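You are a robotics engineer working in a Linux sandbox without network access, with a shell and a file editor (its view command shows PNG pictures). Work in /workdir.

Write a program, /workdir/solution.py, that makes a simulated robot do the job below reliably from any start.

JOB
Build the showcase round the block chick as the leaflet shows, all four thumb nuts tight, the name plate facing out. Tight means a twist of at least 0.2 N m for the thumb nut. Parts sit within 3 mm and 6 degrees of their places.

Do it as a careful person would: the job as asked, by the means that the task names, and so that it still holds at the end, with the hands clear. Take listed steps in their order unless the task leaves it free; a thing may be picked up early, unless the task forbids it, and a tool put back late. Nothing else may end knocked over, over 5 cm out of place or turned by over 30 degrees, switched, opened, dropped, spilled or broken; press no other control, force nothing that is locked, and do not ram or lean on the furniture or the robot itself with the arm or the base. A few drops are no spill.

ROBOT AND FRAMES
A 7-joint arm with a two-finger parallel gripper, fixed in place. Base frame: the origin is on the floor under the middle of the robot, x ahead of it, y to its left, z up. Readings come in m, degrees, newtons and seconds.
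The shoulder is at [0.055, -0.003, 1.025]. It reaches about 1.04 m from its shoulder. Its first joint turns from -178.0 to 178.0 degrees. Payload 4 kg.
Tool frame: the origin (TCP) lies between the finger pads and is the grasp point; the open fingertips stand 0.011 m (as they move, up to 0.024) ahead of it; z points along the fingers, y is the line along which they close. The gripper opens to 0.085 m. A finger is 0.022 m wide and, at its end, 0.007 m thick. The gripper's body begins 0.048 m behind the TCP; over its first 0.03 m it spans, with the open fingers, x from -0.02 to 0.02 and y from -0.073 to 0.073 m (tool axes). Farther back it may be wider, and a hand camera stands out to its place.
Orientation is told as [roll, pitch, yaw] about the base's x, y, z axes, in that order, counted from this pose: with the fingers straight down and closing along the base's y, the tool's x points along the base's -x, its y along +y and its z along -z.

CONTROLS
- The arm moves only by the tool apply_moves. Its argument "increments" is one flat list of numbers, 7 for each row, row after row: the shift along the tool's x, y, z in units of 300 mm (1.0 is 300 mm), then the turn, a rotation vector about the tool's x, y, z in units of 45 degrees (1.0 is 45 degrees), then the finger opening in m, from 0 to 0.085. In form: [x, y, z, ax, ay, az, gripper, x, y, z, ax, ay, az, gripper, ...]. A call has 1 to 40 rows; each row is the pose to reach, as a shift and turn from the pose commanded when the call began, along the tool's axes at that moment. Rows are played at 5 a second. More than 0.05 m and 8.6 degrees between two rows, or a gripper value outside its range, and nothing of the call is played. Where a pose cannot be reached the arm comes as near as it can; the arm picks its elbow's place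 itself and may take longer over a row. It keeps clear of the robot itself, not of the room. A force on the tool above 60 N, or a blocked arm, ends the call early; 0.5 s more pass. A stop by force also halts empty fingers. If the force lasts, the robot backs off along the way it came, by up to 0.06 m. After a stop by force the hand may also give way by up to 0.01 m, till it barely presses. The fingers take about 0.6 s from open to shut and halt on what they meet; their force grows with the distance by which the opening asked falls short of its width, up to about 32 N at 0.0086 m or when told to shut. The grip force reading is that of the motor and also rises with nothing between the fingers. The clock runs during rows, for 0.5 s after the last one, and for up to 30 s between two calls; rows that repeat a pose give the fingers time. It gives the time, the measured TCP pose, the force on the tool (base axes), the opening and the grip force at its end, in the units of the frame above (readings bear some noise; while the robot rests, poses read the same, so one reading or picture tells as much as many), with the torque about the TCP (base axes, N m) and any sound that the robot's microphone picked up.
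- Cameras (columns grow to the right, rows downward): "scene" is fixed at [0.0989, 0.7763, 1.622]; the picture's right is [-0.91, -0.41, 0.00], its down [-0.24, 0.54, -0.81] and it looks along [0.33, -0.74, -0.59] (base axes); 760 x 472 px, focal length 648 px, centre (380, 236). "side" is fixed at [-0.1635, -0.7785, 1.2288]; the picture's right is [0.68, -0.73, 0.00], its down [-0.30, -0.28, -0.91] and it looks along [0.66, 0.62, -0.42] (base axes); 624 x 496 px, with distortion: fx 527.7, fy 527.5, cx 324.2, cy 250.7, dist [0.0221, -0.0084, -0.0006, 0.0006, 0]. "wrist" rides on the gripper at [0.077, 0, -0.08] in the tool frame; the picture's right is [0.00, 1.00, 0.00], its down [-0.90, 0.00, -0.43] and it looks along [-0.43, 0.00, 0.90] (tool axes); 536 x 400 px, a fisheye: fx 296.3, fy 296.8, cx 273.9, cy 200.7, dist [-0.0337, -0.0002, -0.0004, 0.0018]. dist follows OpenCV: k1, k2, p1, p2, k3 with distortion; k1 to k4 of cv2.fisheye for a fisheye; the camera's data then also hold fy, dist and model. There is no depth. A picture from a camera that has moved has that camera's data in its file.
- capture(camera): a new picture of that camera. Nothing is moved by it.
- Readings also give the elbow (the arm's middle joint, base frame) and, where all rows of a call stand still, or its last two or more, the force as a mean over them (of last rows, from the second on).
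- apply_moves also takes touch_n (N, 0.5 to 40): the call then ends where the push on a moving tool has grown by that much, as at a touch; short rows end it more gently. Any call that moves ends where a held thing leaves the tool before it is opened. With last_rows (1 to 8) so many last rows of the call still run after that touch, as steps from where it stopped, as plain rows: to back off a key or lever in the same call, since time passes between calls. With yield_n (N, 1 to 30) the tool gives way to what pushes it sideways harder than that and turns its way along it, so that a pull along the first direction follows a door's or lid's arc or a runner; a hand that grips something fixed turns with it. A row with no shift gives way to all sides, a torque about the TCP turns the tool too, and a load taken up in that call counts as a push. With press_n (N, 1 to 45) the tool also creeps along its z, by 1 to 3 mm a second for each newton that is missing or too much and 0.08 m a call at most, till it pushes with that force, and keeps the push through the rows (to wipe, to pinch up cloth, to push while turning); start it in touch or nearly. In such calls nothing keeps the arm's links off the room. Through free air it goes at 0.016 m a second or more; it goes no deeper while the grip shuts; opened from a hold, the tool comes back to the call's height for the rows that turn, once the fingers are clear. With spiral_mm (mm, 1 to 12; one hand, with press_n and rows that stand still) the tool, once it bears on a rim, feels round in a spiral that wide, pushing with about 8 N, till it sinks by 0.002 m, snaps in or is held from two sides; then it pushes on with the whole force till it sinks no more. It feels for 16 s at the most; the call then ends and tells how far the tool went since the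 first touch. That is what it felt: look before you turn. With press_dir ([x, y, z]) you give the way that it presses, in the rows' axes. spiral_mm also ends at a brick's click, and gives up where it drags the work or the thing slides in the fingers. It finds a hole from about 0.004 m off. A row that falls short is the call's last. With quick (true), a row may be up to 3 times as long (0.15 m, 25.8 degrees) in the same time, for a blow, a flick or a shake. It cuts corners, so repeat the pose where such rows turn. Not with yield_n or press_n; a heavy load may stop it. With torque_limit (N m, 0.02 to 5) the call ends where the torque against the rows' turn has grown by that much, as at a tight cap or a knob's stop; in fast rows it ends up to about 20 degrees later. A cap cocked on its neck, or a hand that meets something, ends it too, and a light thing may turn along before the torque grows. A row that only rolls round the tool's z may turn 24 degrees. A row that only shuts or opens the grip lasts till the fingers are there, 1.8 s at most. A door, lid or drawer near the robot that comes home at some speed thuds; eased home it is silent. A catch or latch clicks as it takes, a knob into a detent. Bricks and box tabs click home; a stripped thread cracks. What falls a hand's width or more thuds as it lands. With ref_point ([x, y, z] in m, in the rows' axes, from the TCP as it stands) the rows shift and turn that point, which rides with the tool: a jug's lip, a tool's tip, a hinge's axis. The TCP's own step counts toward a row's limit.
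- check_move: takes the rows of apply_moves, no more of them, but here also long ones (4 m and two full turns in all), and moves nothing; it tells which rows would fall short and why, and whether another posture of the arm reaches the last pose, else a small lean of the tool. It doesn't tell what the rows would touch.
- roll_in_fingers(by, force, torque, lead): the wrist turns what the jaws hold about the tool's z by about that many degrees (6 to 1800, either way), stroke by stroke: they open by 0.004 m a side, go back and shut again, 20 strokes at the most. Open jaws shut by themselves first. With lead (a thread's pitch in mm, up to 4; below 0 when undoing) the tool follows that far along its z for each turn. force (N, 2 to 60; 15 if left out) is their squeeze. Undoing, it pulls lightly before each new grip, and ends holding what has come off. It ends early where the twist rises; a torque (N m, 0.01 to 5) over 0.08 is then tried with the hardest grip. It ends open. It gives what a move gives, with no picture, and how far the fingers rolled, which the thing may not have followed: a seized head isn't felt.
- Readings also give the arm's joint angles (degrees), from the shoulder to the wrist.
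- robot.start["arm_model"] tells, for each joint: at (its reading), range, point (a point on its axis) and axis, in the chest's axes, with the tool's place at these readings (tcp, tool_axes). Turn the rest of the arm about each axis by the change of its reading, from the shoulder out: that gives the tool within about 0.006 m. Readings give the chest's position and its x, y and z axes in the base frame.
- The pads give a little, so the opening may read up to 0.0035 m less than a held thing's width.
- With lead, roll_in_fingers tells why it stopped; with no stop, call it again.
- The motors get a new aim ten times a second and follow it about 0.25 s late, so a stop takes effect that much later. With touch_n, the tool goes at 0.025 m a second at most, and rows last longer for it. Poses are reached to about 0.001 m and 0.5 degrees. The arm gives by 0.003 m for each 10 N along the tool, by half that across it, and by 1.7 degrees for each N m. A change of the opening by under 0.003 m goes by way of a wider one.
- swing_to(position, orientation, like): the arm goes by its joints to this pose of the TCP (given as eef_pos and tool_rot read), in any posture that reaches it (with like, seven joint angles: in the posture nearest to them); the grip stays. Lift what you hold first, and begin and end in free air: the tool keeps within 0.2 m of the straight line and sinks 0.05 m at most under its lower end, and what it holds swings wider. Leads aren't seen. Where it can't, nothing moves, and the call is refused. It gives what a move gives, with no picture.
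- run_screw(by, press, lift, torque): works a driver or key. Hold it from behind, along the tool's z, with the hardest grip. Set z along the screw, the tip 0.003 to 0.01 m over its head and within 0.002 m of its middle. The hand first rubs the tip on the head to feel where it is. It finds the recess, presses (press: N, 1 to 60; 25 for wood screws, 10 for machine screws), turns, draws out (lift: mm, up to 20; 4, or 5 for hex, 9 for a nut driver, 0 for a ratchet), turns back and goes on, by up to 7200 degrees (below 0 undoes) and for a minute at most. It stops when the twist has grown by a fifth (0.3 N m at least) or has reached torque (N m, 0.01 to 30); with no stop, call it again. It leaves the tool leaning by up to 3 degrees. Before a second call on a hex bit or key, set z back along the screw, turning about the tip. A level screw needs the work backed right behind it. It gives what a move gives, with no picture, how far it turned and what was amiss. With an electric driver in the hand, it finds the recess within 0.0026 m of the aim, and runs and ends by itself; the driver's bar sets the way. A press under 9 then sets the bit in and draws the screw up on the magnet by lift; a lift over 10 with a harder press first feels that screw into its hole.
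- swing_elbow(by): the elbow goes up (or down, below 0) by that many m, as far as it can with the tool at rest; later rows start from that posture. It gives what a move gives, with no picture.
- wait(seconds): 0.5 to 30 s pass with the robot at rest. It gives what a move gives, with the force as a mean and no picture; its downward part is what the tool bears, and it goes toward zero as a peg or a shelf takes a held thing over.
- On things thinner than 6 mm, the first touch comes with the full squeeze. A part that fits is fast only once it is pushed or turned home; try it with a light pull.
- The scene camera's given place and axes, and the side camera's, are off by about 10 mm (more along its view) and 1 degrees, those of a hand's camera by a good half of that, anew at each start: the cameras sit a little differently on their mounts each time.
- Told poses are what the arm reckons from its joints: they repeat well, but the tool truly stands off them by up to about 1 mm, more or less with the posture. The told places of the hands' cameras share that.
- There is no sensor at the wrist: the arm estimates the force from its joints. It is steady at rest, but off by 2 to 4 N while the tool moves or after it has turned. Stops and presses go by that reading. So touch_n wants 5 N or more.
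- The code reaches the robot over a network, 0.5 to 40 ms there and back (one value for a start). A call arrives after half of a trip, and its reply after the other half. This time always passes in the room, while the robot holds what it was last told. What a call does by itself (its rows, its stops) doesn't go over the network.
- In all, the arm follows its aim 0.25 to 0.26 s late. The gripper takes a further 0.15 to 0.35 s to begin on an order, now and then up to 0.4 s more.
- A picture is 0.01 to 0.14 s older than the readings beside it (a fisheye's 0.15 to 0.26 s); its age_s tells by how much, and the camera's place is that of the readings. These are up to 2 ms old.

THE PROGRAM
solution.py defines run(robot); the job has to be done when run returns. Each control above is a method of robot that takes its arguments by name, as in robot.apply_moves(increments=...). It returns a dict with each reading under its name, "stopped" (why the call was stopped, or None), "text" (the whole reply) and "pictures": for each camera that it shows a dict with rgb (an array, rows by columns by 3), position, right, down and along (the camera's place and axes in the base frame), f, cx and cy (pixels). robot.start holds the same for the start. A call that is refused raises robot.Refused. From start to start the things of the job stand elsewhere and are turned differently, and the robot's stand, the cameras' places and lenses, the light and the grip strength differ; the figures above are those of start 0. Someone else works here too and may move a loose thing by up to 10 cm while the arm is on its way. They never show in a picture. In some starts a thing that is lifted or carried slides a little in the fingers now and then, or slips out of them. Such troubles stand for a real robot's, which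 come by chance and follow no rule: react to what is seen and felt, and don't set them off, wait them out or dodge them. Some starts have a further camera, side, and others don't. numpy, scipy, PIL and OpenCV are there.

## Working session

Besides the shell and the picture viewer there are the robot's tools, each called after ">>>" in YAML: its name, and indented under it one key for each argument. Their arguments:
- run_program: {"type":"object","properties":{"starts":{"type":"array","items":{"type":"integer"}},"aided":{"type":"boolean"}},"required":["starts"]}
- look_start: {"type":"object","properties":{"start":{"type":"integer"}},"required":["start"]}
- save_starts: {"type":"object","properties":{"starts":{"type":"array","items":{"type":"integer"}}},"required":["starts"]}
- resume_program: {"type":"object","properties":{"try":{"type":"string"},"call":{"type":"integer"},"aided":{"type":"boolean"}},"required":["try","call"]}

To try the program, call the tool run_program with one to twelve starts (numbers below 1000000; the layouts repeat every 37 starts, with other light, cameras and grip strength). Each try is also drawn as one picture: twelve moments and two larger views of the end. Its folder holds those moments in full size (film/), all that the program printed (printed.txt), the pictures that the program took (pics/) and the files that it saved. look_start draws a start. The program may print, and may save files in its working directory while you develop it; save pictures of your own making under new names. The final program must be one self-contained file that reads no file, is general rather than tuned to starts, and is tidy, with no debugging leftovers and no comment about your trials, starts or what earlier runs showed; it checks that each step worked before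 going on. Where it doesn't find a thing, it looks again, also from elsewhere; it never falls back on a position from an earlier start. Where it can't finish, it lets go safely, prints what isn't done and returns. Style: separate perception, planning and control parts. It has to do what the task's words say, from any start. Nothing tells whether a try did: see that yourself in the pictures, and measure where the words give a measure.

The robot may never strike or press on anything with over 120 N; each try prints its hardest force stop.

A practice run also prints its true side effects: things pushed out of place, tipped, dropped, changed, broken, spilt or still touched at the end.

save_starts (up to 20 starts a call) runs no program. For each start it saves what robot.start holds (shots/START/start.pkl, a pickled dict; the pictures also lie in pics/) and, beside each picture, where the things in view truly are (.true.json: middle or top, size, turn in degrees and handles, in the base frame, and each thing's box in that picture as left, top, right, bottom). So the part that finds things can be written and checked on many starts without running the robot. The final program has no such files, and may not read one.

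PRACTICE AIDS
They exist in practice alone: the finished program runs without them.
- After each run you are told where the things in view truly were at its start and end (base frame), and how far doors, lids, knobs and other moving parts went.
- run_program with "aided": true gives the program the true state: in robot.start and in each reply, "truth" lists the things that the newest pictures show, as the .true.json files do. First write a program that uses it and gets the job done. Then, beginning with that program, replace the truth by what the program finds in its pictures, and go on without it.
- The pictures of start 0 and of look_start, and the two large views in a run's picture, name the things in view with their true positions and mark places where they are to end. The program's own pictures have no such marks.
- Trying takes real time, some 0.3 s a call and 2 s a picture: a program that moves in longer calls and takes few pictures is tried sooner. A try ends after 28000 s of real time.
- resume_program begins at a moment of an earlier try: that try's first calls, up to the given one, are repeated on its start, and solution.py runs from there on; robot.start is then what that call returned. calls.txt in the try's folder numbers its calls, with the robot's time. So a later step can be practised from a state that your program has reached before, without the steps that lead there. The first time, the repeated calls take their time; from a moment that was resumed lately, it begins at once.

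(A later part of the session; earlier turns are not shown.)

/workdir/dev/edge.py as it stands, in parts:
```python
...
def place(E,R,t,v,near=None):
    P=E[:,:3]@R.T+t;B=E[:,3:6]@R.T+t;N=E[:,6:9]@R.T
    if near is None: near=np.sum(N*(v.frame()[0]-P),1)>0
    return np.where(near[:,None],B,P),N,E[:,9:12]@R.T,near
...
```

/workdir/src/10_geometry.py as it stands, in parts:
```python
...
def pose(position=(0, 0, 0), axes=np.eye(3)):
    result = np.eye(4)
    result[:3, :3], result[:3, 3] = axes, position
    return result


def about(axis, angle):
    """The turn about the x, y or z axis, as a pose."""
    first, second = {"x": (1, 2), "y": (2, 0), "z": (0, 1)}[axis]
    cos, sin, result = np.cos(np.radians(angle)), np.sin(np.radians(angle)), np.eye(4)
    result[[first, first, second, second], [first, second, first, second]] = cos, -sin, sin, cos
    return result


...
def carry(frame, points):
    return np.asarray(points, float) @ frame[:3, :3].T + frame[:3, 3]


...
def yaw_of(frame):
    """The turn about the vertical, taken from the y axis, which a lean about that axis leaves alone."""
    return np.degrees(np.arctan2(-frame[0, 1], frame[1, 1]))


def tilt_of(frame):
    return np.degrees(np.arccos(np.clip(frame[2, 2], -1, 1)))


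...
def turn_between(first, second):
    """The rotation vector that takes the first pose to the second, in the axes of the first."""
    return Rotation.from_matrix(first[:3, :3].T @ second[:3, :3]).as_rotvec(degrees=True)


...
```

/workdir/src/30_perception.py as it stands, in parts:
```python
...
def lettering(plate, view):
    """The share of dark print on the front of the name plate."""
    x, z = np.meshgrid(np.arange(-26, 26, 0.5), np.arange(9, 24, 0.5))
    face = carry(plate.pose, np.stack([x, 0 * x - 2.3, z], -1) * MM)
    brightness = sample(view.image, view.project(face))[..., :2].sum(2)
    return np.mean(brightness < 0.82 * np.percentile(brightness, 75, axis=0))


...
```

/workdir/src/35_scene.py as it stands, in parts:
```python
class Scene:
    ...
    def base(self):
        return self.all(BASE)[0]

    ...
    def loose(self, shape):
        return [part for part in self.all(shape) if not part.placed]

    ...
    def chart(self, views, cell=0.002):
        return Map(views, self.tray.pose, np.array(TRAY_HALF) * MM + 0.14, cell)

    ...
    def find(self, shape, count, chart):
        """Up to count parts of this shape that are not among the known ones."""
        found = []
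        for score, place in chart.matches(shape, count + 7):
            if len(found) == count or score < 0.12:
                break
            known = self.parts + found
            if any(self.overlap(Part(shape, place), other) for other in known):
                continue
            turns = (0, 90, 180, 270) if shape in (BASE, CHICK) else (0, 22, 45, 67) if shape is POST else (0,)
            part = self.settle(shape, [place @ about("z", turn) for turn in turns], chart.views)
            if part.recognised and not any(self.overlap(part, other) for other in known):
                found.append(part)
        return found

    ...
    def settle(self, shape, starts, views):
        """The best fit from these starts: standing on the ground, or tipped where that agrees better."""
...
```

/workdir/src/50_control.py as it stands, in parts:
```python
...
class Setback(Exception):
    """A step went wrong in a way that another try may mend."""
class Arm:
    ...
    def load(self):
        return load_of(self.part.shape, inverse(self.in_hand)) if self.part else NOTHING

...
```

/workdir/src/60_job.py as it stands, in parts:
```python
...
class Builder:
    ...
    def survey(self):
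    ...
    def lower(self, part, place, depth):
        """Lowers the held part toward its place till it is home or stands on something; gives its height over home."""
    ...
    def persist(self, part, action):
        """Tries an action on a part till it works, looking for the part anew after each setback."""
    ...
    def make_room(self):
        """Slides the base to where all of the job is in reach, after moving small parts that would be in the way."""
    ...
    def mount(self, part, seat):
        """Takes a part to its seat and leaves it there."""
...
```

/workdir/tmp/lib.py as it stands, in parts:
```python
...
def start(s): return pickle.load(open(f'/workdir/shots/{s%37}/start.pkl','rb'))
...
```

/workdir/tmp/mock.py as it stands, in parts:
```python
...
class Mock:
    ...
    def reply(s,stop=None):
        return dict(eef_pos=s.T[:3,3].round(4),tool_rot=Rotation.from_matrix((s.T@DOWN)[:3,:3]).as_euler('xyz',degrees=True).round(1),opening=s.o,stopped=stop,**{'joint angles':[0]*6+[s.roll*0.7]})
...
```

```bash
cd /workdir; cat src/50_control.py src/60_job.py
```

```text
# ======================================================================== control

class Setback(Exception):
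    """A step went wrong in a way that another try may mend."""


class Arm:
    """The robot's controls in terms of poses. It knows the part that it holds, and notices when that is gone."""

    def __init__(self, robot):
        self.robot, self.grip = robot, WIDEST
        self.part, self.in_hand, self.held_width = None, np.eye(4), 0
        self.take(robot.start)

    def take(self, reply, aim=None):
        self.reply, self.opening = reply, reply["opening"]
        self.tool = pose(reply["eef_pos"], Rotation.from_euler("xyz", reply["tool_rot"], degrees=True).as_matrix()) @ DOWN
        arrived = aim is not None and not reply["stopped"] and distance(aim, self.tool) < 2.5 * MM
        self.command = blend(aim, self.tool, 0.5) if arrived else self.tool
        if self.part:
            self.part.pose = self.tool @ self.in_hand
            if self.opening < max(self.held_width - 3 * MM, self.held_width / 2):
                self.let_be()
                raise Setback("it slipped out of the fingers")

    @property
    def load(self):
        return load_of(self.part.shape, inverse(self.in_hand)) if self.part else NOTHING

    @property
    def roll(self):
        roll, joint = roll_of(self.tool), self.reply["joint angles"][6]
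        return roll - 360 * np.sign(roll) if abs(roll) > 120 and roll * joint < 0 else roll

    def send(self, rows, aim, **options):
        """Plays rows of a shift, a turn and an opening; False if something stopped them."""
        increments = [float(value) for shift, turn, grip in rows for value in (*np.divide(shift, 0.3), *np.divide(turn, 45), grip)]
        self.take(self.robot.apply_moves(increments=increments, **options), aim)
        return not self.reply["stopped"]

    def play(self, poses, **options):
        """Goes through the poses; False if something stopped it."""
        while poses:
            turns = [turn_between(self.command, place) for place in poses[:40]]
            count = next((k for k, turn in enumerate(turns) if k and np.linalg.norm(turn) > 170), len(turns))
            rows = [(carry(inverse(self.command), place[:3, 3]), turn, self.grip) for place, turn in zip(poses[:count], turns)]
            if not self.send(rows, poses[count - 1], **options):
                return False
            poses = poses[count:]
        return True

    def line(self, start, goal, length):
        foot = foot_of(self.load)
        return [reaching(place, foot) for place in steps(start, goal, length, 4)]

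    def move(self, goal, length=0.02):
        """A short straight move through free air."""
        rows = self.line(self.command, goal, length)
        if not self.play(rows + rows[-1:]):
            raise Setback("the hand was stopped")

    def feel(self, goal, length, force):
        """A straight move that ends at a touch; False if it did."""
        return self.play(self.line(self.command, goal, length), touch_n=force)

    def travel(self, room, goal, grip=None):
        """Goes over everything to the goal, first drawing a held part gently up."""
        self.grip = self.grip if grip is None else grip
        start, rows = self.command, []
        if self.part and room.over(start, self.load)[2, 3] > start[2, 3] + 0.03:
            rows = self.line(start, raised(start, 0.03), 0.01)
            start = rows[-1]
        if not self.play(rows + room.route(start, self.roll, goal, self.load) + [goal]):
            raise Setback("the hand was stopped on its way")
        if distance(self.tool, goal) > 5 * MM or np.linalg.norm(turn_between(self.tool, goal)) > 3:
            self.swing(room, goal)

    def swing(self, room, goal):
        """Reaches a goal that the arm's present posture fell short of."""
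        self.move(room.over(self.tool, self.load))
        over = reaching(raised(room.over(goal, self.load), 0.05), foot_of(self.load))
        angles = Rotation.from_matrix((over @ DOWN)[:3, :3]).as_euler("xyz", degrees=True)
        self.take(self.robot.swing_to(position=over[:3, 3].tolist(), orientation=angles.tolist()))
        self.move(room.over(goal, self.load))
        self.move(goal)

        self.grip = opening
        self.send([((0, 0, 0), (0, 0, 0), opening)], self.command)

    def spin(self, angle, sink=0.0, regrip=None, **options):
        """Rolls about the tool's own axis; with regrip, the fingers open that wide for it, and then shut again."""
        count = int(np.ceil(abs(angle) / 23))
        rows = [((0, 0, sink), (0, 0, angle * k / count), regrip or self.grip) for k in range(count + 1)]
        if regrip:
            rows = [((0, 0, 0), (0, 0, 0), regrip), *rows, (*rows[-1][:2], self.grip)]
        return self.send(rows if sink or regrip else rows[1:], backed(self.command, -sink) @ about("z", angle), **options)

    def hold(self, part, in_hand):
        self.part, self.in_hand, self.held_width, part.held = part, in_hand, self.opening, True
        part.pose = self.tool @ in_hand

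    def let_be(self):
        if self.part:
            self.part.held, self.part = False, None

    def release(self, opening):
        """Opens, and draws the fingers back."""
        self.let_be()
        self.set_grip(opening)
        self.move(backed(self.command, STAND_OFF))

    def look(self, camera):
        return View(self.robot.capture(camera="wrist")["pictures"]["wrist"], camera, self.opening)


# ======================================================================== the job

# Where the camera looks in the tray's frame (m), the hand's heading against the tray, and its lean.
SURVEY = [(-0.24, 0, 0, 15), (0.08, -0.03, 0, -15), (0.3, 0, -10, 10), (0.3, -0.04, -90, 15), (0.1, -0.04, -90, 15),
          (-0.1, -0.04, -90, 10), (-0.3, -0.04, -90, 15), (-0.28, 0, -160, 5), (-0.04, 0, -180, -15), (0.2, 0, -180, 20)]
# Where a part that stands on the rim of its seat is tried next (mm).
PROBES = [(0, 0)] * 2 + [radius * np.array([np.cos(angle), np.sin(angle)]) for radius, count in ((1.2, 6), (2.3, 10))
                         for angle in np.arange(count) * 2 * np.pi / count]
THREAD_PITCH = 1.0 * MM
FREE_TURNS = 5.25
TIGHT = 0.3  # N m
TRIES = 7


class Unfinished(Exception):
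    """The job can't go on."""


class Builder:
    def __init__(self, robot):
        self.robot, self.arm = robot, Arm(robot)
        self.scene = Scene(rough_tray(robot.start["pictures"]["scene"]))
        self.planned, self.filled = [], []

    def room(self, but=None):
        return Room(self.scene, self.scene.without(but))

    def spots(self, part):
        return spot_targets(Room(self.scene, self.scene.without(part) + self.planned), part)

    def look(self):
        return self.arm.look(self.scene.camera)

    # ---------------------------------------------------------------- finding things

    def view_from(self, target, heading, lean, height):
        goal = viewpoint(target, heading, lean, height)
        room = self.room()
        self.arm.travel(room, room.over(goal, self.arm.load), None if self.arm.part else WIDEST)
        return self.look()

    def tour(self, shift=0.0):
        tray = self.scene.tray.pose
        stations = [(carry(tray, (u + shift, v + shift, 0)), yaw_of(tray) + heading, lean, 0.31) for u, v, heading, lean in SURVEY]
        ends = [abs(roll_of(viewpoint(*stations[k])) - self.arm.roll) for k in (0, -1)]
        return [self.view_from(*station) for station in stations[::1 if ends[0] < ends[1] else -1]]

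    def survey(self):
        scene = self.scene
        for shift in (0, 0.03, -0.03):
            views = self.tour(shift)
            if not scene.calibrated:
                scene.calibrate(views)
            if scene.calibrated:
                first_sight = not scene.parts
                scene.take_stock(views)
                if first_sight:
                    scene.recalibrate(views)
                if not scene.missing():
                    return scene.add_holders()
        raise Unfinished("not found: " + ", ".join(shape.name for shape in scene.missing()))

    def search(self, part):
        """Finds a part anew: round the place where it was last seen, then all over the tray."""
        scene = self.scene
        scene.parts.remove(part)
        target = np.array([*part.position[:2], scene.tray.position[2]])
        heading, turn = yaw_of(self.arm.tool), -np.sign(self.arm.roll + 0.1)
        for take_views in (lambda: [self.view_from(target, heading + turn * angle, lean, 0.27)
                                    for angle, lean in ((0, 20), (45, -5), (90, 10))], self.tour, lambda: self.tour(0.03)):
            found = scene.find(part.shape, 1, scene.chart(take_views()))
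            if found:
                scene.parts.append(part)
                if part.shape is BASE:
                    scene.move_build(found[0].pose @ inverse(part.pose))
                part.pose, part.sought = found[0].pose, True
                return
        raise Unfinished(f"the {part.shape.name} can't be found")

    # ---------------------------------------------------------------- taking and leaving a part

    def grasp(self, part, grasp, opening):
        """Brings the fingers round the part, where a last picture shows it, and shuts them on it."""
        arm, scene, width = self.arm, self.scene, GRIPS[part.shape].width
        arm.travel(self.room(), stand_off(footing(scene, part) @ grasp), opening)
        view = self.look()
        trusted, part.sought = part.sought, False
        if not scene.confirm(part, view) and not trusted:
            raise Setback("it isn't where it was")
        if part.shape is PLATE and not trusted and lettering(part, view) < 0.04:
            raise Setback("no name shows on this side")
        goal = footing(scene, part) @ grasp
        arm.move(backed(goal, STAND_OFF - 0.015))
        for _ in range(2):
            if arm.feel(goal, 0.005, 8) or distance(arm.tool, goal) < 1.5 * MM:
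                break
        else:
            arm.move(backed(arm.command, STAND_OFF))
            raise Setback("something is in the fingers' way")
        arm.set_grip(0.0)
        if not max(width - 4 * MM, width / 2) < arm.opening < width + 3 * MM:
            arm.release(opening)
            raise Setback("the fingers didn't shut on it")
        miss = inverse(arm.tool) @ goal
        arm.hold(part, pose(miss[:3, 3] * (1, 0, 1)) @ about("y", turn_between(arm.tool, goal)[1]) @ inverse(grasp))

    def placing(self, part, targets):
        """The number of the target that suits the held part best, and the turn with which to leave it there."""
        cost, number, turn = best_placing(self.room(part), GRIPS[part.shape], inverse(self.arm.in_hand), targets, self.arm.roll)
        if cost == np.inf:
            raise Setback("it can't be put there as it is held")
        return number, turn

    def set_down(self, part):
        """Stands the held part on a free spot of the mat."""
        arm, targets = self.arm, self.spots(part)
        number, turn = self.placing(part, targets)
        place = targets[number][0] @ turn
        arm.travel(self.room(part), raised(place, 0.02) @ inverse(arm.in_hand))
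        for _ in range(3):
            if arm.feel(raised(place, -MM) @ inverse(arm.in_hand), 0.003, 6) or part.position[2] < place[2, 3] + 8 * MM:
                break
        arm.release(GRIPS[part.shape].released)
        part.pose = place

    def relocate(self, part):
        _, grasp, opening = best_grasp(self.room(part), part, self.spots(part), self.arm.roll)
        if grasp is None:
            raise Setback("there is no room to grasp it")
        self.grasp(part, grasp, opening)
        self.set_down(part)

    def aim(self, part, seat, turn):
        """Looks at the seat with the part held just behind it, and gives the seat's pose."""
        arm, scene, room = self.arm, self.scene, self.room(part)
        reference = scene.all(LID)[0] if part.shape is NUT else scene.base
        for attempt in range(2):
            tool = raised(scene.base.pose @ seat.local @ turn, seat.depth + 0.04) @ inverse(arm.in_hand)
            arm.travel(room, room.over(shifted(tool, carry(about("z", yaw_of(tool)), (0.03, 0, 0))), arm.load))
            view = self.look()
            if scene.see_in_hand(part, view, arm.tool):
                arm.in_hand = inverse(arm.tool) @ part.pose
            if scene.confirm(reference, view) or attempt:
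                return scene.locate(seat, view) @ turn
            self.search(scene.base)
            room = self.room(part)

    def lower(self, part, place, depth):
        """Lowers the held part toward its place till it is home or stands on something; gives its height over home."""
        arm, grasp = self.arm, inverse(self.arm.in_hand)

        def height():
            return carry(inverse(place), part.position)[2]

        def at(level):
            return place @ pose(level * UP) @ grasp

        for force in (6, 10, 10, 10):
            before = height()
            levels = [*np.arange(before - 2 * MM, max(depth - 5 * MM, -MM), -2 * MM)]
            levels += [*np.arange(min(before, depth) - 5 * MM, 5 * MM, -5 * MM)]
            levels += [level for level in (4 * MM, 2 * MM, 0, -2 * MM) if level < min([before, *levels]) - 0.5 * MM]
            arm.play([reaching(at(level), foot_of(arm.load)) for level in levels or [-2 * MM]], touch_n=force)
            if height() < min(2 * MM, depth * 0.6) or (force > 6 and before - height() < MM):
                break
        return height()

    def insert(self, part, seat):
        """Puts the held part into its seat, feeling for the opening where it doesn't go in at once."""
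        arm = self.arm
        turn = self.placing(part, [(self.scene.base.pose @ seat.local, seat.depth + 5 * MM)])[1]
        for number, probe in enumerate(PROBES):
            if number < 2:
                middle = self.aim(part, seat, turn)
            place = middle @ pose((*np.multiply(probe, MM), 0))
            entry = reaching(place @ pose((seat.depth + (8 if number < 2 else 3) * MM) * UP) @ inverse(arm.in_hand), foot_of(arm.load))
            if number < 2:
                arm.travel(self.room(part), entry)
            else:
                arm.move(raised(arm.command, entry[2, 3] - arm.command[2, 3]))
                arm.move(entry)
            if self.lower(part, place, seat.depth) < min(2 * MM, seat.depth * 0.6):
                return place
        raise Setback("it doesn't go in")

    # ---------------------------------------------------------------- the nuts

    def screw(self, nut, place):
        """Turns the nut that stands on its rod down, stroke by stroke, and tightens it."""
        arm, grip = self.arm, GRIPS[NUT]
        start, first = arm.command, np.clip(arm.roll + 135, 120, 290)
        rows = [raised(swung(start, -angle, nut.position), -MM - THREAD_PITCH * angle / 360)
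                for angle in np.linspace(0, first, int(first / 8) + 2)]
        free = arm.play(rows, torque_limit=TIGHT)
        arm.let_be()
        turned, wide = first, grip.width + 8 * MM
        arm.set_grip(wide)
        level = raised(place, -THREAD_PITCH * turned / 360) @ grip.grasp(0, 3.5 * MM, 0, 0)
        arm.move(swung(level, wrap(yaw_of(arm.tool) - yaw_of(level)), place[:3, 3]))
        arm.grip = grip.width - 4.5 * MM
        while free and turned < FREE_TURNS * 360 - 60:
            stroke = min(270, 30 * round((FREE_TURNS * 360 - turned) / 30))
            arm.spin(-stroke, THREAD_PITCH * stroke / 360, regrip=wide)
            if abs(arm.opening - grip.width) > 2.5 * MM:
                arm.release(wide + 10 * MM)
                raise Setback("the nut isn't on its rod")
            free = arm.spin(stroke, torque_limit=TIGHT)
            turned += stroke
        for _ in range(4):
            arm.take(self.robot.roll_in_fingers(by=450, force=15, torque=TIGHT, lead=THREAD_PITCH / MM))
            if "twist" in (arm.reply["stopped"] or ""):
                return raised(place, -5.5 * MM)
        arm.release(wide)
        raise Unfinished("a nut doesn't get tight")

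    # ---------------------------------------------------------------- the steps

    def persist(self, part, action):
        """Tries an action on a part till it works, looking for the part anew after each setback."""
        for _ in range(TRIES):
            try:
                return action()
            except (Setback, self.robot.Refused) as setback:
                print(f"{part.shape.name}: {setback}; trying again")
                if not self.arm.part:
                    self.search(part)
        raise Unfinished(f"the {part.shape.name} went wrong {TRIES} times")

    def make_room(self):
        """Slides the base to where all of the job is in reach, after moving small parts that would be in the way."""
        scene = self.scene
        place, in_the_way = best_base_place(scene)
        case = finished_case(place)
        for nut in scene.all(NUT):
            room = Room(scene, [scene.tray, *scene.holders, *scene.all(PLATE), *case])
            later = 0 if nut in in_the_way else best_grasp(room, nut, spot_targets(room, nut), 0)[0]
            if later > 5:
                if best_grasp(self.room(nut), nut, self.spots(nut), 0)[0] < later - 2:
                    in_the_way.append(nut)
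        self.planned = case[:1]
        for part in in_the_way:
            self.persist(part, lambda: self.relocate(part))
        self.planned = []
        if distance(place, scene.base.pose) > 5 * MM:
            self.persist(scene.base, self.slide_base)

    def slide_base(self):
        base, arm = self.scene.base, self.arm
        place, in_the_way = best_base_place(self.scene)
        shift = place[:3, 3] - base.position
        grip = GRIPS[BASE]
        room = self.room(base)
        grasp = min((grip.grasp(heading, *grip.styles[0][2:]) for heading in grip.headings),
                    key=lambda grasp: room.cost(base.pose @ grasp, 0.03, grip.width, NOTHING) + abs(roll_of(base.pose @ grasp) - arm.roll) / 300)
        if not in_the_way:
            self.grasp(base, grasp, 0.03)
            arm.feel(shifted(arm.command, shift), 0.004, 20)
            arm.release(0.04)
            self.search(base)

    def mount(self, part, seat):
        """Takes a part to its seat and leaves it there."""
        arm, scene = self.arm, self.scene
        if not arm.part:
            for _ in range(3):
                target = [(scene.base.pose @ seat.local, seat.depth + 5 * MM)]
                cost, grasp, opening = best_grasp(self.room(part), part, target, arm.roll, plain=part.shape is NUT)
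                steady = tilt_of(part.pose) < 4 and not scene.on_rim(part)
                if part.shape not in (NUT, BEARING, CHICK) or (steady and cost < 6):
                    break
                self.relocate(part)
            if grasp is None:
                raise Setback("there is no room to grasp it")
            self.grasp(part, grasp, opening)
        place = self.insert(part, seat)
        if part.shape is NUT:
            place = self.screw(part, place)
        arm.release(GRIPS[part.shape].released)
        part.pose, part.placed = place, True
        self.filled.append(seat)
        self.check(part)

    def check(self, part):
        view = self.look()
        self.scene.confirm(self.scene.all(LID)[0] if part.shape is NUT else self.scene.base, view)
        if self.scene.sight(part, view) is None:
            print(f"{part.shape.name}: not seen in its seat")

    def build(self):
        self.survey()
        self.make_room()
        for shape, seats in LEAFLET:
            for seat in sorted(seats, key=lambda seat: -np.linalg.norm(carry(self.scene.base.pose, seat.local[:3, 3]) - SHOULDER)):
                part = min(self.scene.loose(shape), key=lambda part: np.linalg.norm(part.position - SHOULDER))
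                self.persist(part, lambda: self.mount(part, seat))

    def withdraw(self):
        """Leaves a part that is still held on the mat, and takes the hand clear of the work."""
        arm = self.arm
        if arm.part:
            self.set_down(arm.part)
        arm.move(reaching(raised(self.room().over(arm.command), 0.06), np.zeros(3)))


def run(robot):
    builder = Builder(robot)
    try:
        builder.build()
    except (Unfinished, Setback, robot.Refused) as trouble:
        open_seats = [shape.name for shape, seats in LEAFLET for seat in seats if seat not in builder.filled]
        print(f"Not finished: {trouble}. Not in place: {', '.join(open_seats)}.")
    else:
        print("The showcase is built.")
    try:
        builder.withdraw()
    except (Setback, robot.Refused) as trouble:
        print(f"The hand couldn't withdraw: {trouble}.")
```

```bash
cd /workdir; echo ------; cat tmp/lib.py; echo ------; cat tmp/mock.py; ls runs dev; ls runs/006_start36 | head -50
```

```text
------
import glob,json,pickle,time,sys
exec(''.join(open(f).read() for f in sorted(glob.glob('/workdir/src/*.py'))))
np.set_printoptions(precision=2,suppress=True,linewidth=170)
def truth(s): return json.load(open(glob.glob(f'/workdir/shots/{s%37}/pics/*scene*.true.json')[0]))['things']
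def start(s): return pickle.load(open(f'/workdir/shots/{s%37}/start.pkl','rb'))
def load(pat,cam):
    V=[]
    for f in sorted(glob.glob(pat)):
        r=pickle.load(open(f,'rb')); p=r['pictures']['wrist']; a=r.get('arm') or p.get('arm') or {'opening':0.085}
        v=View(p,cam,a['opening']); v.arm=a; v.truth=r.get('truth'); v.name=f.split('/')[-1][:-4]; V.append(v)
    return V
def draw(v,parts,others=(),sc=2,half=None):
    im=cv2.resize(np.clip(v.image[...,:3]*(0.6+0.4*v.free[...,None]),0,255).astype(np.uint8)[:,:,::-1],None,fx=sc,fy=sc,interpolation=cv2.INTER_CUBIC); A=[]
    for part in parts:
        P,_,o=measure_edges(v,part,[*parts,*others],2)
        if not len(P): continue
        uv=(v.project(P)+0.5)*sc-0.5; A.append(uv)
        for p,e in zip(uv,o): cv2.circle(im,(int(p[0]*16),int(p[1]*16)),14,(0,255,0) if abs(e)<1 else (255,0,255),-1,cv2.LINE_AA,4)
    if half:
        c=np.vstack(A).mean(0) if A else np.array([half,half]); im=cv2.getRectSubPix(im,(2*half,2*half),(float(c[0]),float(c[1])))
    return im
def mosaic(ims,cols,f='/workdir/tmp/m.png'):
    ims=list(ims)
    while len(ims)%cols: ims.append(ims[0]*0)
    cv2.imwrite(f,np.vstack([np.hstack(ims[i:i+cols]) for i in range(0,len(ims),cols)]))
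def mountstr(c): return str(np.r_[c.mount[:3,3]*1000,Rotation.from_matrix(c.mount[:3,:3]).as_rotvec(degrees=True)])
def persp(v,c,half,n=260,parts=()):
    pos=v.frame[:3,3]; d=c-pos; D=np.linalg.norm(d); d/=D; r=np.cross(d,[0,0,1.]); r/=np.linalg.norm(r); dn=np.cross(d,r)
    g=np.linspace(-half,half,n); X,Y=np.meshgrid(g,g); P=c+X[...,None]*r+Y[...,None]*dn
    im=np.clip(sample(v.image,v.project(P),cv2.INTER_CUBIC)[...,:3],0,255).astype(np.uint8)[:,:,::-1].copy()
    for part in parts:
        Q,_,o=measure_edges(v,part,parts,2); Q=Q-pos; Q=Q*(D/(Q@d))[:,None]
        for x,y,e in zip(Q@r,Q@dn,o): cv2.circle(im,(int((x/half+1)/2*(n-1)*16),int((y/half+1)/2*(n-1)*16)),16,(0,255,0) if abs(e)<1 else (255,0,255),-1,cv2.LINE_AA,4)
    cv2.putText(im,'az%d el%d d%d'%(np.degrees(np.arctan2(-d[1],-d[0])),np.degrees(np.arcsin(-d[2])),D*1000),(4,14),0,0.5,(255,0,255),1); return im
def zoom(V,c,half,k=6,parts=(),n=260):
    c=np.array(c,float); L=sorted((np.linalg.norm(c-v.frame[:3,3]),i) for i,v in enumerate(V) if sample(v.free,v.project(c[None]))[0]>0.5)
    ims=[persp(V[i],c,half,n,parts) for _,i in L[:k]]
    return ims+[np.zeros((n,n,3),np.uint8)]*(k-len(ims))
NAMES=dict(base=BASE,lid=LID,turntable=TURNTABLE,post=POST,pane=PANE,bearing=BEARING,plate=PLATE,nut=NUT,chick=CHICK)
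def trueparts(T):
    out=[]
    for t in T:
        for n,sh in NAMES.items():
            if n in t['name']: p=Part(sh,upright([*t['centre'][:2],t['centre'][2]-sh.height/2],t['yaw'])@pose([0,{'base':0.01,'chick':-0.004}.get(n,0),0])); p.t=t; out.append(p)
    return out
def calibrated(s,pat=None):
    cam=Camera(); V=load(pat or f'/workdir/runs/008_start{s}/v*.pkl',cam); cam.balance(V); parts=trueparts(truth(s))
    big=[p for p in parts if p.shape in(BASE,LID,TURNTABLE)]; fit(big,V,reaches=(12,9,6,4,3,2,2),calibrate=True,errors=(1e-3,1e-3,1e-5,1e-3,1e-3,1))
    return cam,V,parts

def tune(make,par,cases,rounds=3,errors=FLAT):
    """cases: (part, views, others); Gauss-Newton on the dimensions by finite differences of a robust score"""
    def score(par):
        sh=make(**par); t=[]
        for p,V,O in cases:
            q=Part(sh,p.pose.copy()); fit([q],V,O,errors=errors,reaches=(2.5,2.5))
            t+=[np.exp(-0.5*(np.nan_to_num(measure_edges(v,q,O,2.5)[2],nan=9)/0.6)**2) for v in V]
        return np.concatenate(t).mean()
    best=score(par); print('start',round(best,3))
    for d in (2,1,0.5,0.25)[-rounds:]:
        for k in par:
            for sg in (1,-1):
                while True:
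                    t=dict(par); t[k]+=sg*d; s=score(t)
                    if s>best+1e-4: best,par=s,t
                    else: break
    print(round(best,3),par); return par
def near(V,p,k=8):
    return sorted([v for v in V if sample(v.free,v.project(p.position[None]))[0]>0.5],key=lambda v:np.linalg.norm(v.frame[:3,3]-p.position))[:k]
------
exec(open('tmp/t10.py').read().split("if __name__")[0])
class Mock:
    class Refused(Exception): pass
    def __init__(s,n):
        s.start=start(n); s.T=pose(s.start['eef_pos'],Rotation.from_euler('xyz',s.start['tool_rot'],degrees=True).as_matrix())@DOWN
        s.o=0.085; s.t=0; s.roll=roll_of(s.T); s.W={}; s.calls=0; s.pics=0; s.worst=0; s.span=0; s.nut=False
    def reply(s,stop=None):
        return dict(eef_pos=s.T[:3,3].round(4),tool_rot=Rotation.from_matrix((s.T@DOWN)[:3,:3]).as_euler('xyz',degrees=True).round(1),opening=s.o,stopped=stop,**{'joint angles':[0]*6+[s.roll*0.7]})
    def warn(s,k,v): s.W.setdefault(k,v)
    def apply_moves(s,increments,**kw):
        R=np.array(increments).reshape(-1,7); assert 1<=len(R)<=40; T0=s.T; s.calls+=1; s.t+=0.5; sc=s.b.scene; arm=s.b.arm
        tgt=getattr(s.b,'tgt',None); room=Room(sc,[t for t in sc.things if t is not tgt])
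        for r in R:
            T=T0@pose(r[:3]*0.3,Rotation.from_rotvec(r[3:6]*45,degrees=True).as_matrix()); d=distance(T,s.T); tv=turn_between(s.T,T); a=np.linalg.norm(tv)
            assert d<0.05 and (a<8.6 or (d<1e-9 and abs(tv[2])<24 and np.hypot(*tv[:2])<1e-6)),(d,tv); assert 0<=r[6]<=0.085
            s.t+=max(0.2,a/60,d/0.025 if 'touch_n' in kw else 0); s.roll+=wrap(roll_of(T)-s.roll); s.T=T; s.worst=max(s.worst,abs(s.roll)); sp=np.linalg.norm(wrist_of(T)); s.span=max(s.span,sp)
            if not in_reach(T) and not 0.728<sp<0.7325: s.warn('reach '+(tgt.shape.name if tgt else ''),round(sp,3))
            w=GRIPS[tgt.shape].width if tgt else 0; o=max(r[6],w); s.t+=0.5*(abs(o-s.o)>1e-3 and d+a==0); s.o=o
            if sc.calibrated and tgt and d>0 and room.crowding(T,round(o,4),round(o,4))==np.inf: s.warn('hit '+tgt.shape.name,(s.calls,(carry(inverse(sc.tray.pose),T[:3,3])*1000).round().tolist()))
        return s.reply()
    def roll_in_fingers(s,**kw): s.t+=28; s.o=0.039; s.T=raised(s.T,-0.0008); return s.reply('the twist')
def go(n):
    m=Mock(n); b=Builder(m); m.b=b; true=truescene(n)
    def look(): m.pics+=1
    b.look=look; sc=b.scene
    def cal(v): sc.tray=true.tray; sc.calibrated=True
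    sc.calibrate=cal; sc.recalibrate=lambda v:0
    def stock(v):
        sc.parts=true.parts
        for k in range(2):
            p=Part(NUT,sc.tray.pose@pose([0.2,-0.08-0.04*k,0])); p.pose=upright(Room(sc,sc.things).free_spots(p)[0],yaw_of(sc.tray.pose)); sc.parts.append(p)
    sc.take_stock=stock; sc.confirm=lambda p,v:True; sc.see_in_hand=lambda *a:False; sc.locate=lambda seat,v:sc.base.pose@seat.local; sc.sight=lambda p,v:p.pose; sc.chart=lambda v:0
    sc.find=lambda sh,c,ch:[Part(sh,b.tgt.pose)]
    g=b.grasp
    def grasp(p,*a): b.tgt=p; g(p,*a)
    b.grasp=grasp; globals()['lettering']=lambda *a:1
    t0=time.process_time(); b.build(); b.withdraw()
    print(n,'t',round(m.t),'calls',m.calls,'pics',m.pics,'roll',round(m.worst),'span',round(m.span,4),m.W,flush=True)
for n in [int(a) for a in sys.argv[1:]]: go(n)
dev:
edge.py
mini.py
vis.py

runs:
003_start0
004_start36
005_start36
006_start36
007_start36
008_start13
008_start14
008_start15
008_start2
008_start29
008_start30
008_start35
008_start8
009_start0
calls.txt
film
film.png
pics
printed.txt
s01_see.pkl
s02_bearing_held0.pkl
s03_bearing_above.pkl
s04_bearing_in.pkl
s05_bearing_done.pkl
s06_see.pkl
s07_turntable_held0.pkl
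s08_turntable_above.pkl
s09_turntable_in.pkl
s10_turntable_done.pkl
s11_see.pkl
s12_chick_held0.pkl
s13_chick_above.pkl
s14_chick_in.pkl
s15_chick_done.pkl
s16_see.pkl
s17_post_held0.pkl
s18_post_above.pkl
s19_post_in.pkl
s20_post_done.pkl
s21_see.pkl
s22_post_held0.pkl
s23_post_above.pkl
s24_post_in.pkl
s25_post_done.pkl
s26_see.pkl
s27_post_held0.pkl
s28_post_above.pkl
s29_post_in.pkl
s30_post_done.pkl
s31_see.pkl
s32_post_held0.pkl
s33_post_above.pkl
s34_post_in.pkl
s35_post_done.pkl
s36_see.pkl
s37_pane_held0.pkl
s38_pane_above.pkl
s39_pane_in.pkl
s40_pane_done.pkl
s41_see.pkl
s42_pane_held0.pkl
s43_pane_above.pkl
s44_pane_in.pkl
s45_pane_done.pkl
```

```bash
cd /workdir; python3 - <<'E'
import pickle
r=pickle.load(open('runs/006_start36/s18_post_above.pkl','rb'))
print(r.keys())
for t in r['truth']['things'] if isinstance(r['truth'],dict) else r['truth']: print(t)
E
tail -30 runs/006_start36/printed.txt; head -5 runs/006_start36/calls.txt; tail -3 runs/006_start36/calls.txt
```

```text
dict_keys(['stopped', 'text', 'taken', 'truth', 'pictures', 'arm'])
{'name': 'showcase base', 'centre': [0.505, -0.015, 0.816], 'size': [0.176, 0.196, 0.134], 'yaw': -90.0, 'tilt': 0, 'foot_top_z': [0.749, 0.883]}
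{'name': 'thrust bearing', 'centre': [0.515, -0.015, 0.776], 'size': [0.042, 0.042, 0.01], 'yaw': 45.0, 'tilt': 0, 'foot_top_z': [0.771, 0.781]}
{'name': 'red turntable', 'centre': [0.515, -0.015, 0.794], 'size': [0.096, 0.096, 0.027], 'yaw': -90.0, 'tilt': 0, 'foot_top_z': [0.781, 0.808]}
{'name': 'block chick', 'centre': [0.519, -0.015, 0.826], 'size': [0.04, 0.048, 0.054], 'yaw': -90.0, 'tilt': 0, 'foot_top_z': [0.799, 0.853]}
{'name': 'showcase lid', 'centre': [0.535, -0.305, 0.765], 'size': [0.164, 0.164, 0.032], 'yaw': -90.0, 'tilt': 0, 'foot_top_z': [0.749, 0.781]}
{'name': 'slotted post', 'centre': [0.584, -0.083, 0.936], 'size': [0.022, 0.022, 0.1], 'yaw': -90.0, 'tilt': 0, 'foot_top_z': [0.886, 0.987]}
{'name': 'clear pane', 'centre': [0.385, 0.29, 0.797], 'size': [0.123, 0.004, 0.095], 'yaw': -90.0, 'tilt': 0, 'foot_top_z': [0.749, 0.844]}
{'name': 'slotted post', 'centre': [0.44, 0.155, 0.799], 'size': [0.022, 0.022, 0.1], 'yaw': -90.0, 'tilt': 0, 'foot_top_z': [0.749, 0.849]}
{'name': 'clear pane', 'centre': [0.445, 0.29, 0.797], 'size': [0.123, 0.004, 0.095], 'yaw': -90.0, 'tilt': 0, 'foot_top_z': [0.749, 0.844]}
{'name': 'slotted post', 'centre': [0.51, 0.155, 0.799], 'size': [0.022, 0.022, 0.1], 'yaw': -90.0, 'tilt': 0, 'foot_top_z': [0.749, 0.849]}
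{'name': 'clear pane', 'centre': [0.505, 0.29, 0.797], 'size': [0.123, 0.004, 0.095], 'yaw': -90.0, 'tilt': 0, 'foot_top_z': [0.749, 0.844]}
{'name': 'slotted post', 'centre': [0.58, 0.155, 0.799], 'size': [0.022, 0.022, 0.1], 'yaw': -90.0, 'tilt': 0, 'foot_top_z': [0.749, 0.849]}
{'name': 'clear pane', 'centre': [0.565, 0.29, 0.797], 'size': [0.123, 0.004, 0.095], 'yaw': -90.0, 'tilt': 0, 'foot_top_z': [0.749, 0.844]}
{'name': 'name plate', 'centre': [0.585, -0.165, 0.763], 'size': [0.072, 0.004, 0.028], 'yaw': -90.0, 'tilt': 0, 'foot_top_z': [0.749, 0.777]}
{'name': 'thumb nut', 'centre': [0.604, 0.108, 0.756], 'size': [0.027, 0.027, 0.014], 'yaw': 14.0, 'tilt': 0, 'foot_top_z': [0.749, 0.763]}
{'name': 'thumb nut', 'centre': [0.288, -0.285, 0.747], 'size': [0.027, 0.027, 0.014], 'yaw': 154.0, 'tilt': 0, 'foot_top_z': [0.74, 0.754]}
   loc [ 0.66 -0.   92.5 ]
    [(0.6, 0.1), (0.71, 0.1), (0.58, 0.2), (0.64, 0.1), (1.17, 0.1)]
  down want 0.8590 220.8 [0.4468, 0.0529, 0.8593] [0.0, -0.1, 180.0] F [-0.6, -1.5, -0.2] T [0.26, -0.02, -0.05] o 0.022 30.1 stopped in row 24: the force on the tool changed by as much as was asked; the commanded pose now lies on the row's line, as far along as the tool got {'stopped in row 24': "the force on the tool changed by as much as was asked; the commanded pose now lies on the row's line, as far along as the tool got"}
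    [([0.505, -0.015, 0.816], -90.0, 0), ([0.447, 0.053, 0.817], -90.0, 0)] 509
pane shut 236.8 [0.3848, 0.2909, 0.8437] [0.1, -0.3, -90.2] F [-0.6, -1.2, 0.4] T [0.08, -0.08, 0.04] o 0.004 26.9  {'mean force': [-0.59, -1.39, 0.53]}
   loc [-4.00e-01  4.00e-02  9.47e+01]
    [(0.8, 0.28), (0.97, 0.28), (0.75, 0.52), (0.44, 0.3), (0.62, 0.45)]
  down want 0.8650 253.9 [0.5831, -0.015, 0.8658] [0.2, -0.3, -90.2] F [-0.4, -1.4, 1.0] T [0.27, 0.02, 0.02] o 0.004 26.9 stopped in row 20: the force on the tool changed by as much as was asked; the commanded pose now lies on the row's line, as far along as the tool got {'stopped in row 20': "the force on the tool changed by as much as was asked; the commanded pose now lies on the row's line, as far along as the tool got"}
    [([0.505, -0.015, 0.816], -90.0, 0), ([0.584, -0.016, 0.819], -90.0, 0)] 591
pane shut 270.0 [0.4451, 0.2901, 0.8441] [0.0, 0.2, -89.9] F [0.6, -0.4, 0.8] T [0.21, 0.1, -0.12] o 0.004 26.8  {'mean force': [0.5, -0.33, 1.1]}
   loc [-0.43 -0.1  95.1 ]
    [(0.72, 0.28), (0.67, 0.32), (0.66, 0.22), (1.28, 0.22), (0.58, 0.22)]
  down want 0.8650 287.9 [0.4473, -0.0156, 0.8658] [0.0, 0.2, -90.1] F [0.6, -0.7, 0.3] T [0.04, 0.15, -0.07] o 0.004 27.1 stopped in row 20: the force on the tool changed by as much as was asked; the commanded pose now lies on the row's line, as far along as the tool got {'stopped in row 20': "the force on the tool changed by as much as was asked; the commanded pose now lies on the row's line, as far along as the tool got"}
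    [([0.505, -0.015, 0.816], -90.0, 0), ([0.447, -0.016, 0.819], -90.0, 0)] 673
pane shut 303.7 [0.5056, 0.2896, 0.8442] [-0.2, 0.0, -90.0] F [2.3, 0.5, -0.4] T [-0.23, 0.46, -0.12] o 0.004 27.3  {'mean force': [2.41, 0.42, -0.48]}
   loc [ 0.4  -0.27 95.2 ]
    [(0.5, 0.14), (0.54, 0.14), (0.85, 0.14), (1.0, 0.14), (1.12, 0.14)]
  down want 0.8650 321.2 [0.5155, -0.0828, 0.8659] [0.0, -0.1, -179.9] F [-2.0, 0.1, -0.2] T [-0.03, -0.35, -0.15] o 0.004 27.7 stopped in row 20: the force on the tool changed by as much as was asked; the commanded pose now lies on the row's line, as far along as the tool got {'stopped in row 20': "the force on the tool changed by as much as was asked; the commanded pose now lies on the row's line, as far along as the tool got"}
    [([0.505, -0.015, 0.816], -90.0, 0), ([0.516, -0.083, 0.819], -180.0, 0)] 752
pane shut 336.3 [0.5648, 0.2899, 0.8438] [0.0, -0.5, -89.8] F [-2.2, -1.5, -2.0] T [0.38, -0.25, 0.07] o 0.004 27.6  {'mean force': [-2.21, -1.69, -1.92]}
   loc [ 0.93  0.2  94.8 ]
    [(0.64, 0.47), (0.67, 0.33), (0.8, 0.46), (0.62, 0.24), (0.64, 0.24)]
  down want 0.8650 353.8 [0.516, 0.0536, 0.8656] [0.1, -0.4, 179.8] F [-0.5, 0.1, -0.4] T [-0.03, 0.1, 0.14] o 0.004 27.5 stopped in row 20: the force on the tool changed by as much as was asked; the commanded pose now lies on the row's line, as far along as the tool got {'stopped in row 20': "the force on the tool changed by as much as was asked; the commanded pose now lies on the row's line, as far along as the tool got"}
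    [([0.505, -0.015, 0.816], -90.0, 0), ([0.516, 0.053, 0.819], -180.0, 0)] 834
lid shut 369.2 [0.5347, -0.3047, 0.7874] [0.1, 0.0, 179.9] F [-0.6, 0.5, 0.8] T [0.28, 0.14, 0.11] o 0.0335 30.7  {'mean force': [-0.17, 0.59, -1.17]}
   loc [ 0.3   0.23 38.4 ]
    [(0.56, 0.22), (0.73, 0.28), (0.35, 0.3), (0.53, 0.3), (0.43, 0.44)]
  down want 0.9050 382.8 [0.5155, -0.0152, 0.9055] [0.0, 0.3, -179.9] F [-2.5, 1.8, 4.1] T [-0.39, 0.11, -0.11] o 0.0335 31.2  
    [([0.505, -0.015, 0.816], -90.0, 0), ([0.516, -0.015, 0.883], -90.0, 0)] 900
nut 397.0 [0.2878, -0.2849, 0.7654] [0.0, -0.3, 179.9] F [-1.3, -0.7, -0.8] T [0.26, -0.17, -0.19] o 0.0264 30.6  {'mean force': [-1.05, -0.47, -0.77]}
1 8.0 s swing_to
2 8.7 s apply_moves
3 11.6 s apply_moves
4 13.3 s apply_moves
5 13.3 s capture
350 405.2 s apply_moves
351 406.1 s apply_moves
352 406.1 s capture
```

```bash
cd /workdir; python3 - <<'E'
import re
p='src/35_scene.py'; s=open(p).read()
s=s.replace("""            part = self.settle(shape, [place @ about("z", turn) for turn in turns], chart.views)
""","""            if shape is PLATE and place[:3, 1] @ self.tray.pose[:3, 1] < 0:
                turns = (180,)
            part = self.settle(shape, [place @ about("z", turn) for turn in turns], chart.views)
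""")
open(p,'w').write(s)
p='src/60_job.py'; s=open(p).read()
s=s.replace("""        if part.shape is PLATE and not trusted and lettering(part, view) < 0.04:
            raise Setback("no name shows on this side")
""","")
open(p,'w').write(s)
E
cat > tmp/hook.py <<'E'


# ---- DEV HOOK
import pickle, time, traceback
np.set_printoptions(precision=1, suppress=True, linewidth=200)
_L = open("log.txt", "w"); _B = {}; _n = [0, 0]
_KEY = {"base": BASE, "lid": LID, "turntable": TURNTABLE, "post": POST, "pane": PANE, "bearing": BEARING, "plate": PLATE, "nut": NUT, "chick": CHICK}
def _log(*a):
    b = _B.get("b"); t = b.arm.reply.get("time_s", 0) if b else 0
    print(f"{t:6.1f} c{_n[1]}", *a, file=_L, flush=True)
def _p(m): return f"{m[:3,3]*1000} y{yaw_of(m):.1f} t{tilt_of(m):.1f}"
def _true(part):
    T = _B.get("truth") or []
    T = T["things"] if isinstance(T, dict) else T
    C = [t for t in T if any(k in t["name"] and s is part.shape for k, s in _KEY.items())]
    if not C: return ""
    c = carry(part.pose, [0, {BASE: -0.01, CHICK: 0.004}.get(part.shape, 0), part.shape.height / 2])
    t = min(C, key=lambda t: np.linalg.norm(t["centre"] - c)); r = part.shape.repeat
    return f"ERR{(c - t['centre'])*1000}" + (f" dy{(yaw_of(part.pose) - t['yaw'] + r/2) % r - r/2:.1f}" if r else "") + (f" TILT{t['tilt']}" if t["tilt"] else "")
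class _Robot:
    def __init__(s, r): s.r = r; s.start = r.start; s.Refused = r.Refused
    def __getattr__(s, k):
        def f(**kw):
            _n[1] += 1
            try: r = getattr(s.r, k)(**kw)
            except s.Refused as e: _log("REFUSED", k, e); raise
            if r.get("truth"): _B["truth"] = r["truth"]
            if k != "capture":
                txt = r["text"]; snd = [l for l in txt.split("\n") if "sound" in l.lower() or "heard" in l.lower()]
                if r["stopped"] or snd or k != "apply_moves" or VERBOSE:
                    _log("   ", k[:5], len(kw.get("increments", [])) // 7, {a: b for a, b in kw.items() if a != "increments"}, np.array(r["eef_pos"]) * 1000, np.array(r["tool_rot"]), "F", np.array(r["contact_force"]), "Tz", r["wrist_torque"][2], f"o{r['opening']*1000:.1f} g{r['grasp_force']}", "J", np.round(r["joint angles"]).astype(int), (r["stopped"] or "")[:70], snd or "", r.get("fingers rolled", ""))
            return r
        return f
def _state(b):
    names = {s: k for k, s in _KEY.items()}
    return dict(parts=[(names[p.shape], p.pose, p.placed, p.held) for p in b.scene.parts], tray=b.scene.tray.pose, mount=b.scene.camera.mount, gains=b.scene.camera.gains,
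                holders=[([k for k, s in _KEY.items() if HOLDERS.get(s) is p.shape][0], p.pose) for p in b.scene.holders], in_hand=b.arm.in_hand, tool=b.arm.tool, call=_n[1], filled=len(b.filled))
def _wrap(cls, name, before=None, after=None):
    old = getattr(cls, name)
    def new(self, *a, **k):
        ctx = before(self, *a, **k) if before else None
        r = old(self, *a, **k)
        if after: after(self, r, ctx, *a, **k)
        return r
    setattr(cls, name, new)
def _look(b, v, ctx):
    import inspect
    who = [f.function for f in inspect.stack(0)[2:5] if f.function not in ("new", "<listcomp>", "<lambda>")][0]
    _n[0] += 1
    pic = dict(rgb=v.rgb, position=v.told[:3, 3], right=v.told[:3, 0], down=v.told[:3, 1], along=v.told[:3, 2], f=v.focal[0], fy=v.focal[1], cx=v.centre[0], cy=v.centre[1], dist=v.distortion)
    pickle.dump(dict(pictures=dict(wrist=pic), arm=dict(opening=v.opening), truth=_B.get("truth"), state=_state(b)), open(f"v{_n[0]:03d}_{who}.pkl", "wb"))
    _log(f"v{_n[0]:03d}", who, "J", np.round(b.arm.reply["joint angles"]).astype(int))
_wrap(Builder, "look", after=_look)
_fit = fit; _last = []
def fit(parts, *a, **k):
    s = [p.pose for p in parts]; _fit(parts, *a, **k); _last.append((parts[0], s[0])); del _last[:-12]
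def _fits(tag):
    def after(self, r, ctx, part, *a, **k):
        _log("  ", tag, getattr(getattr(part, "shape", None), "name", ""), "->", r is not None and r is not False, " | ".join(f"{p.shape.name[:4]} q{p.quality:.2f}/{p.edges_seen} d{(p.position - s[:3,3])*1000} r{turn_between(s, p.pose)}" for p, s in _last), _true(_last[-1][0]) if _last and tag == "sight" else _true(part) if tag == "hand" else "")
    return after
for _name, _tag in (("sight", "sight"), ("locate", "locate"), ("see_in_hand", "hand")):
    _wrap(Scene, _name, lambda *a, **k: _last.clear(), _fits(_tag))
def _survey(b, r, ctx):
    _log("mount", b.scene.camera.mount[:3, 3] * 1000, turn_between(np.eye(4), b.scene.camera.mount), "tray", _p(b.scene.tray.pose))
    _B["truth"] = b.robot.start.get("truth")
    for p in b.scene.parts: _log("  ", p.shape.name, _p(p.pose), f"q{p.quality:.2f}", _true(p))
_wrap(Builder, "survey", after=_survey)
_wrap(Builder, "search", lambda b, p, *a: _log("SEARCH", p.shape.name, _p(p.pose)), lambda b, r, c, p, *a: _log("FOUND", p.shape.name, _p(p.pose), _true(p)))
_wrap(Builder, "grasp", lambda b, p, g, o: _log("GRASP", p.shape.name, f"lean {tilt_of(g @ DOWN):.0f} at", g[:3, 3] * 1000, f"open {o*1000:.0f}"), lambda b, r, c, p, *a: _log("   held", f"{b.arm.opening*1000:.1f} g{b.arm.reply['grasp_force']}"))
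_wrap(Builder, "lower", after=lambda b, r, c, p, *a: _log("   lower", f"{r*1000:.1f}"))
_wrap(Builder, "relocate", lambda b, p: _log("RELOCATE", p.shape.name))
_wrap(Builder, "mount", lambda b, p, s: _log("MOUNT", p.shape.name, f"cpu {time.process_time():.0f} real {time.time() - _B['t0']:.0f}"))
_wrap(Arm, "swing", lambda a, room, goal: _log("SWING", _p(goal), _p(a.tool)))
_wrap(Builder, "__init__", after=lambda b, *a: _B.update(b=b))
_print = print
def print(*a, **k):
    if "file" not in k: _log("PRINT", *a)
    _print(*a, **k)
_run = run
def run(robot):
    _B["t0"] = time.time()
    try: _run(_Robot(robot))
    except Exception: _log(traceback.format_exc()); raise
    _log("END real", round(time.time() - _B["t0"]))
VERBOSE = False
E
cat > tmp/build.sh <<'E'
#!/bin/bash
cd /workdir
if [ "$1" = final ]; then cat src/*.py > solution.py; else cat src/*.py tmp/hook.py "$@" > solution.py; fi
python3 -c "import ast;ast.parse(open('solution.py').read())" && wc -l solution.py
E
chmod +x tmp/build.sh
cat > tmp/x_short.py <<'E'
LEAFLET_ALL = list(LEAFLET)
def _build(self):
    self.survey(); self.make_room()
    for shape, seats in LEAFLET[:UPTO]:
        for seat in sorted(seats, key=lambda seat: -np.linalg.norm(carry(self.scene.base.pose, seat.local[:3, 3]) - SHOULDER))[:EACH]:
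            part = min(self.scene.loose(shape), key=lambda part: np.linalg.norm(part.position - SHOULDER))
            self.persist(part, lambda: self.mount(part, seat))
Builder.build = _build
UPTO, EACH = 4, 1
E
tmp/build.sh tmp/x_short.py
```

```text
1657 solution.py
```

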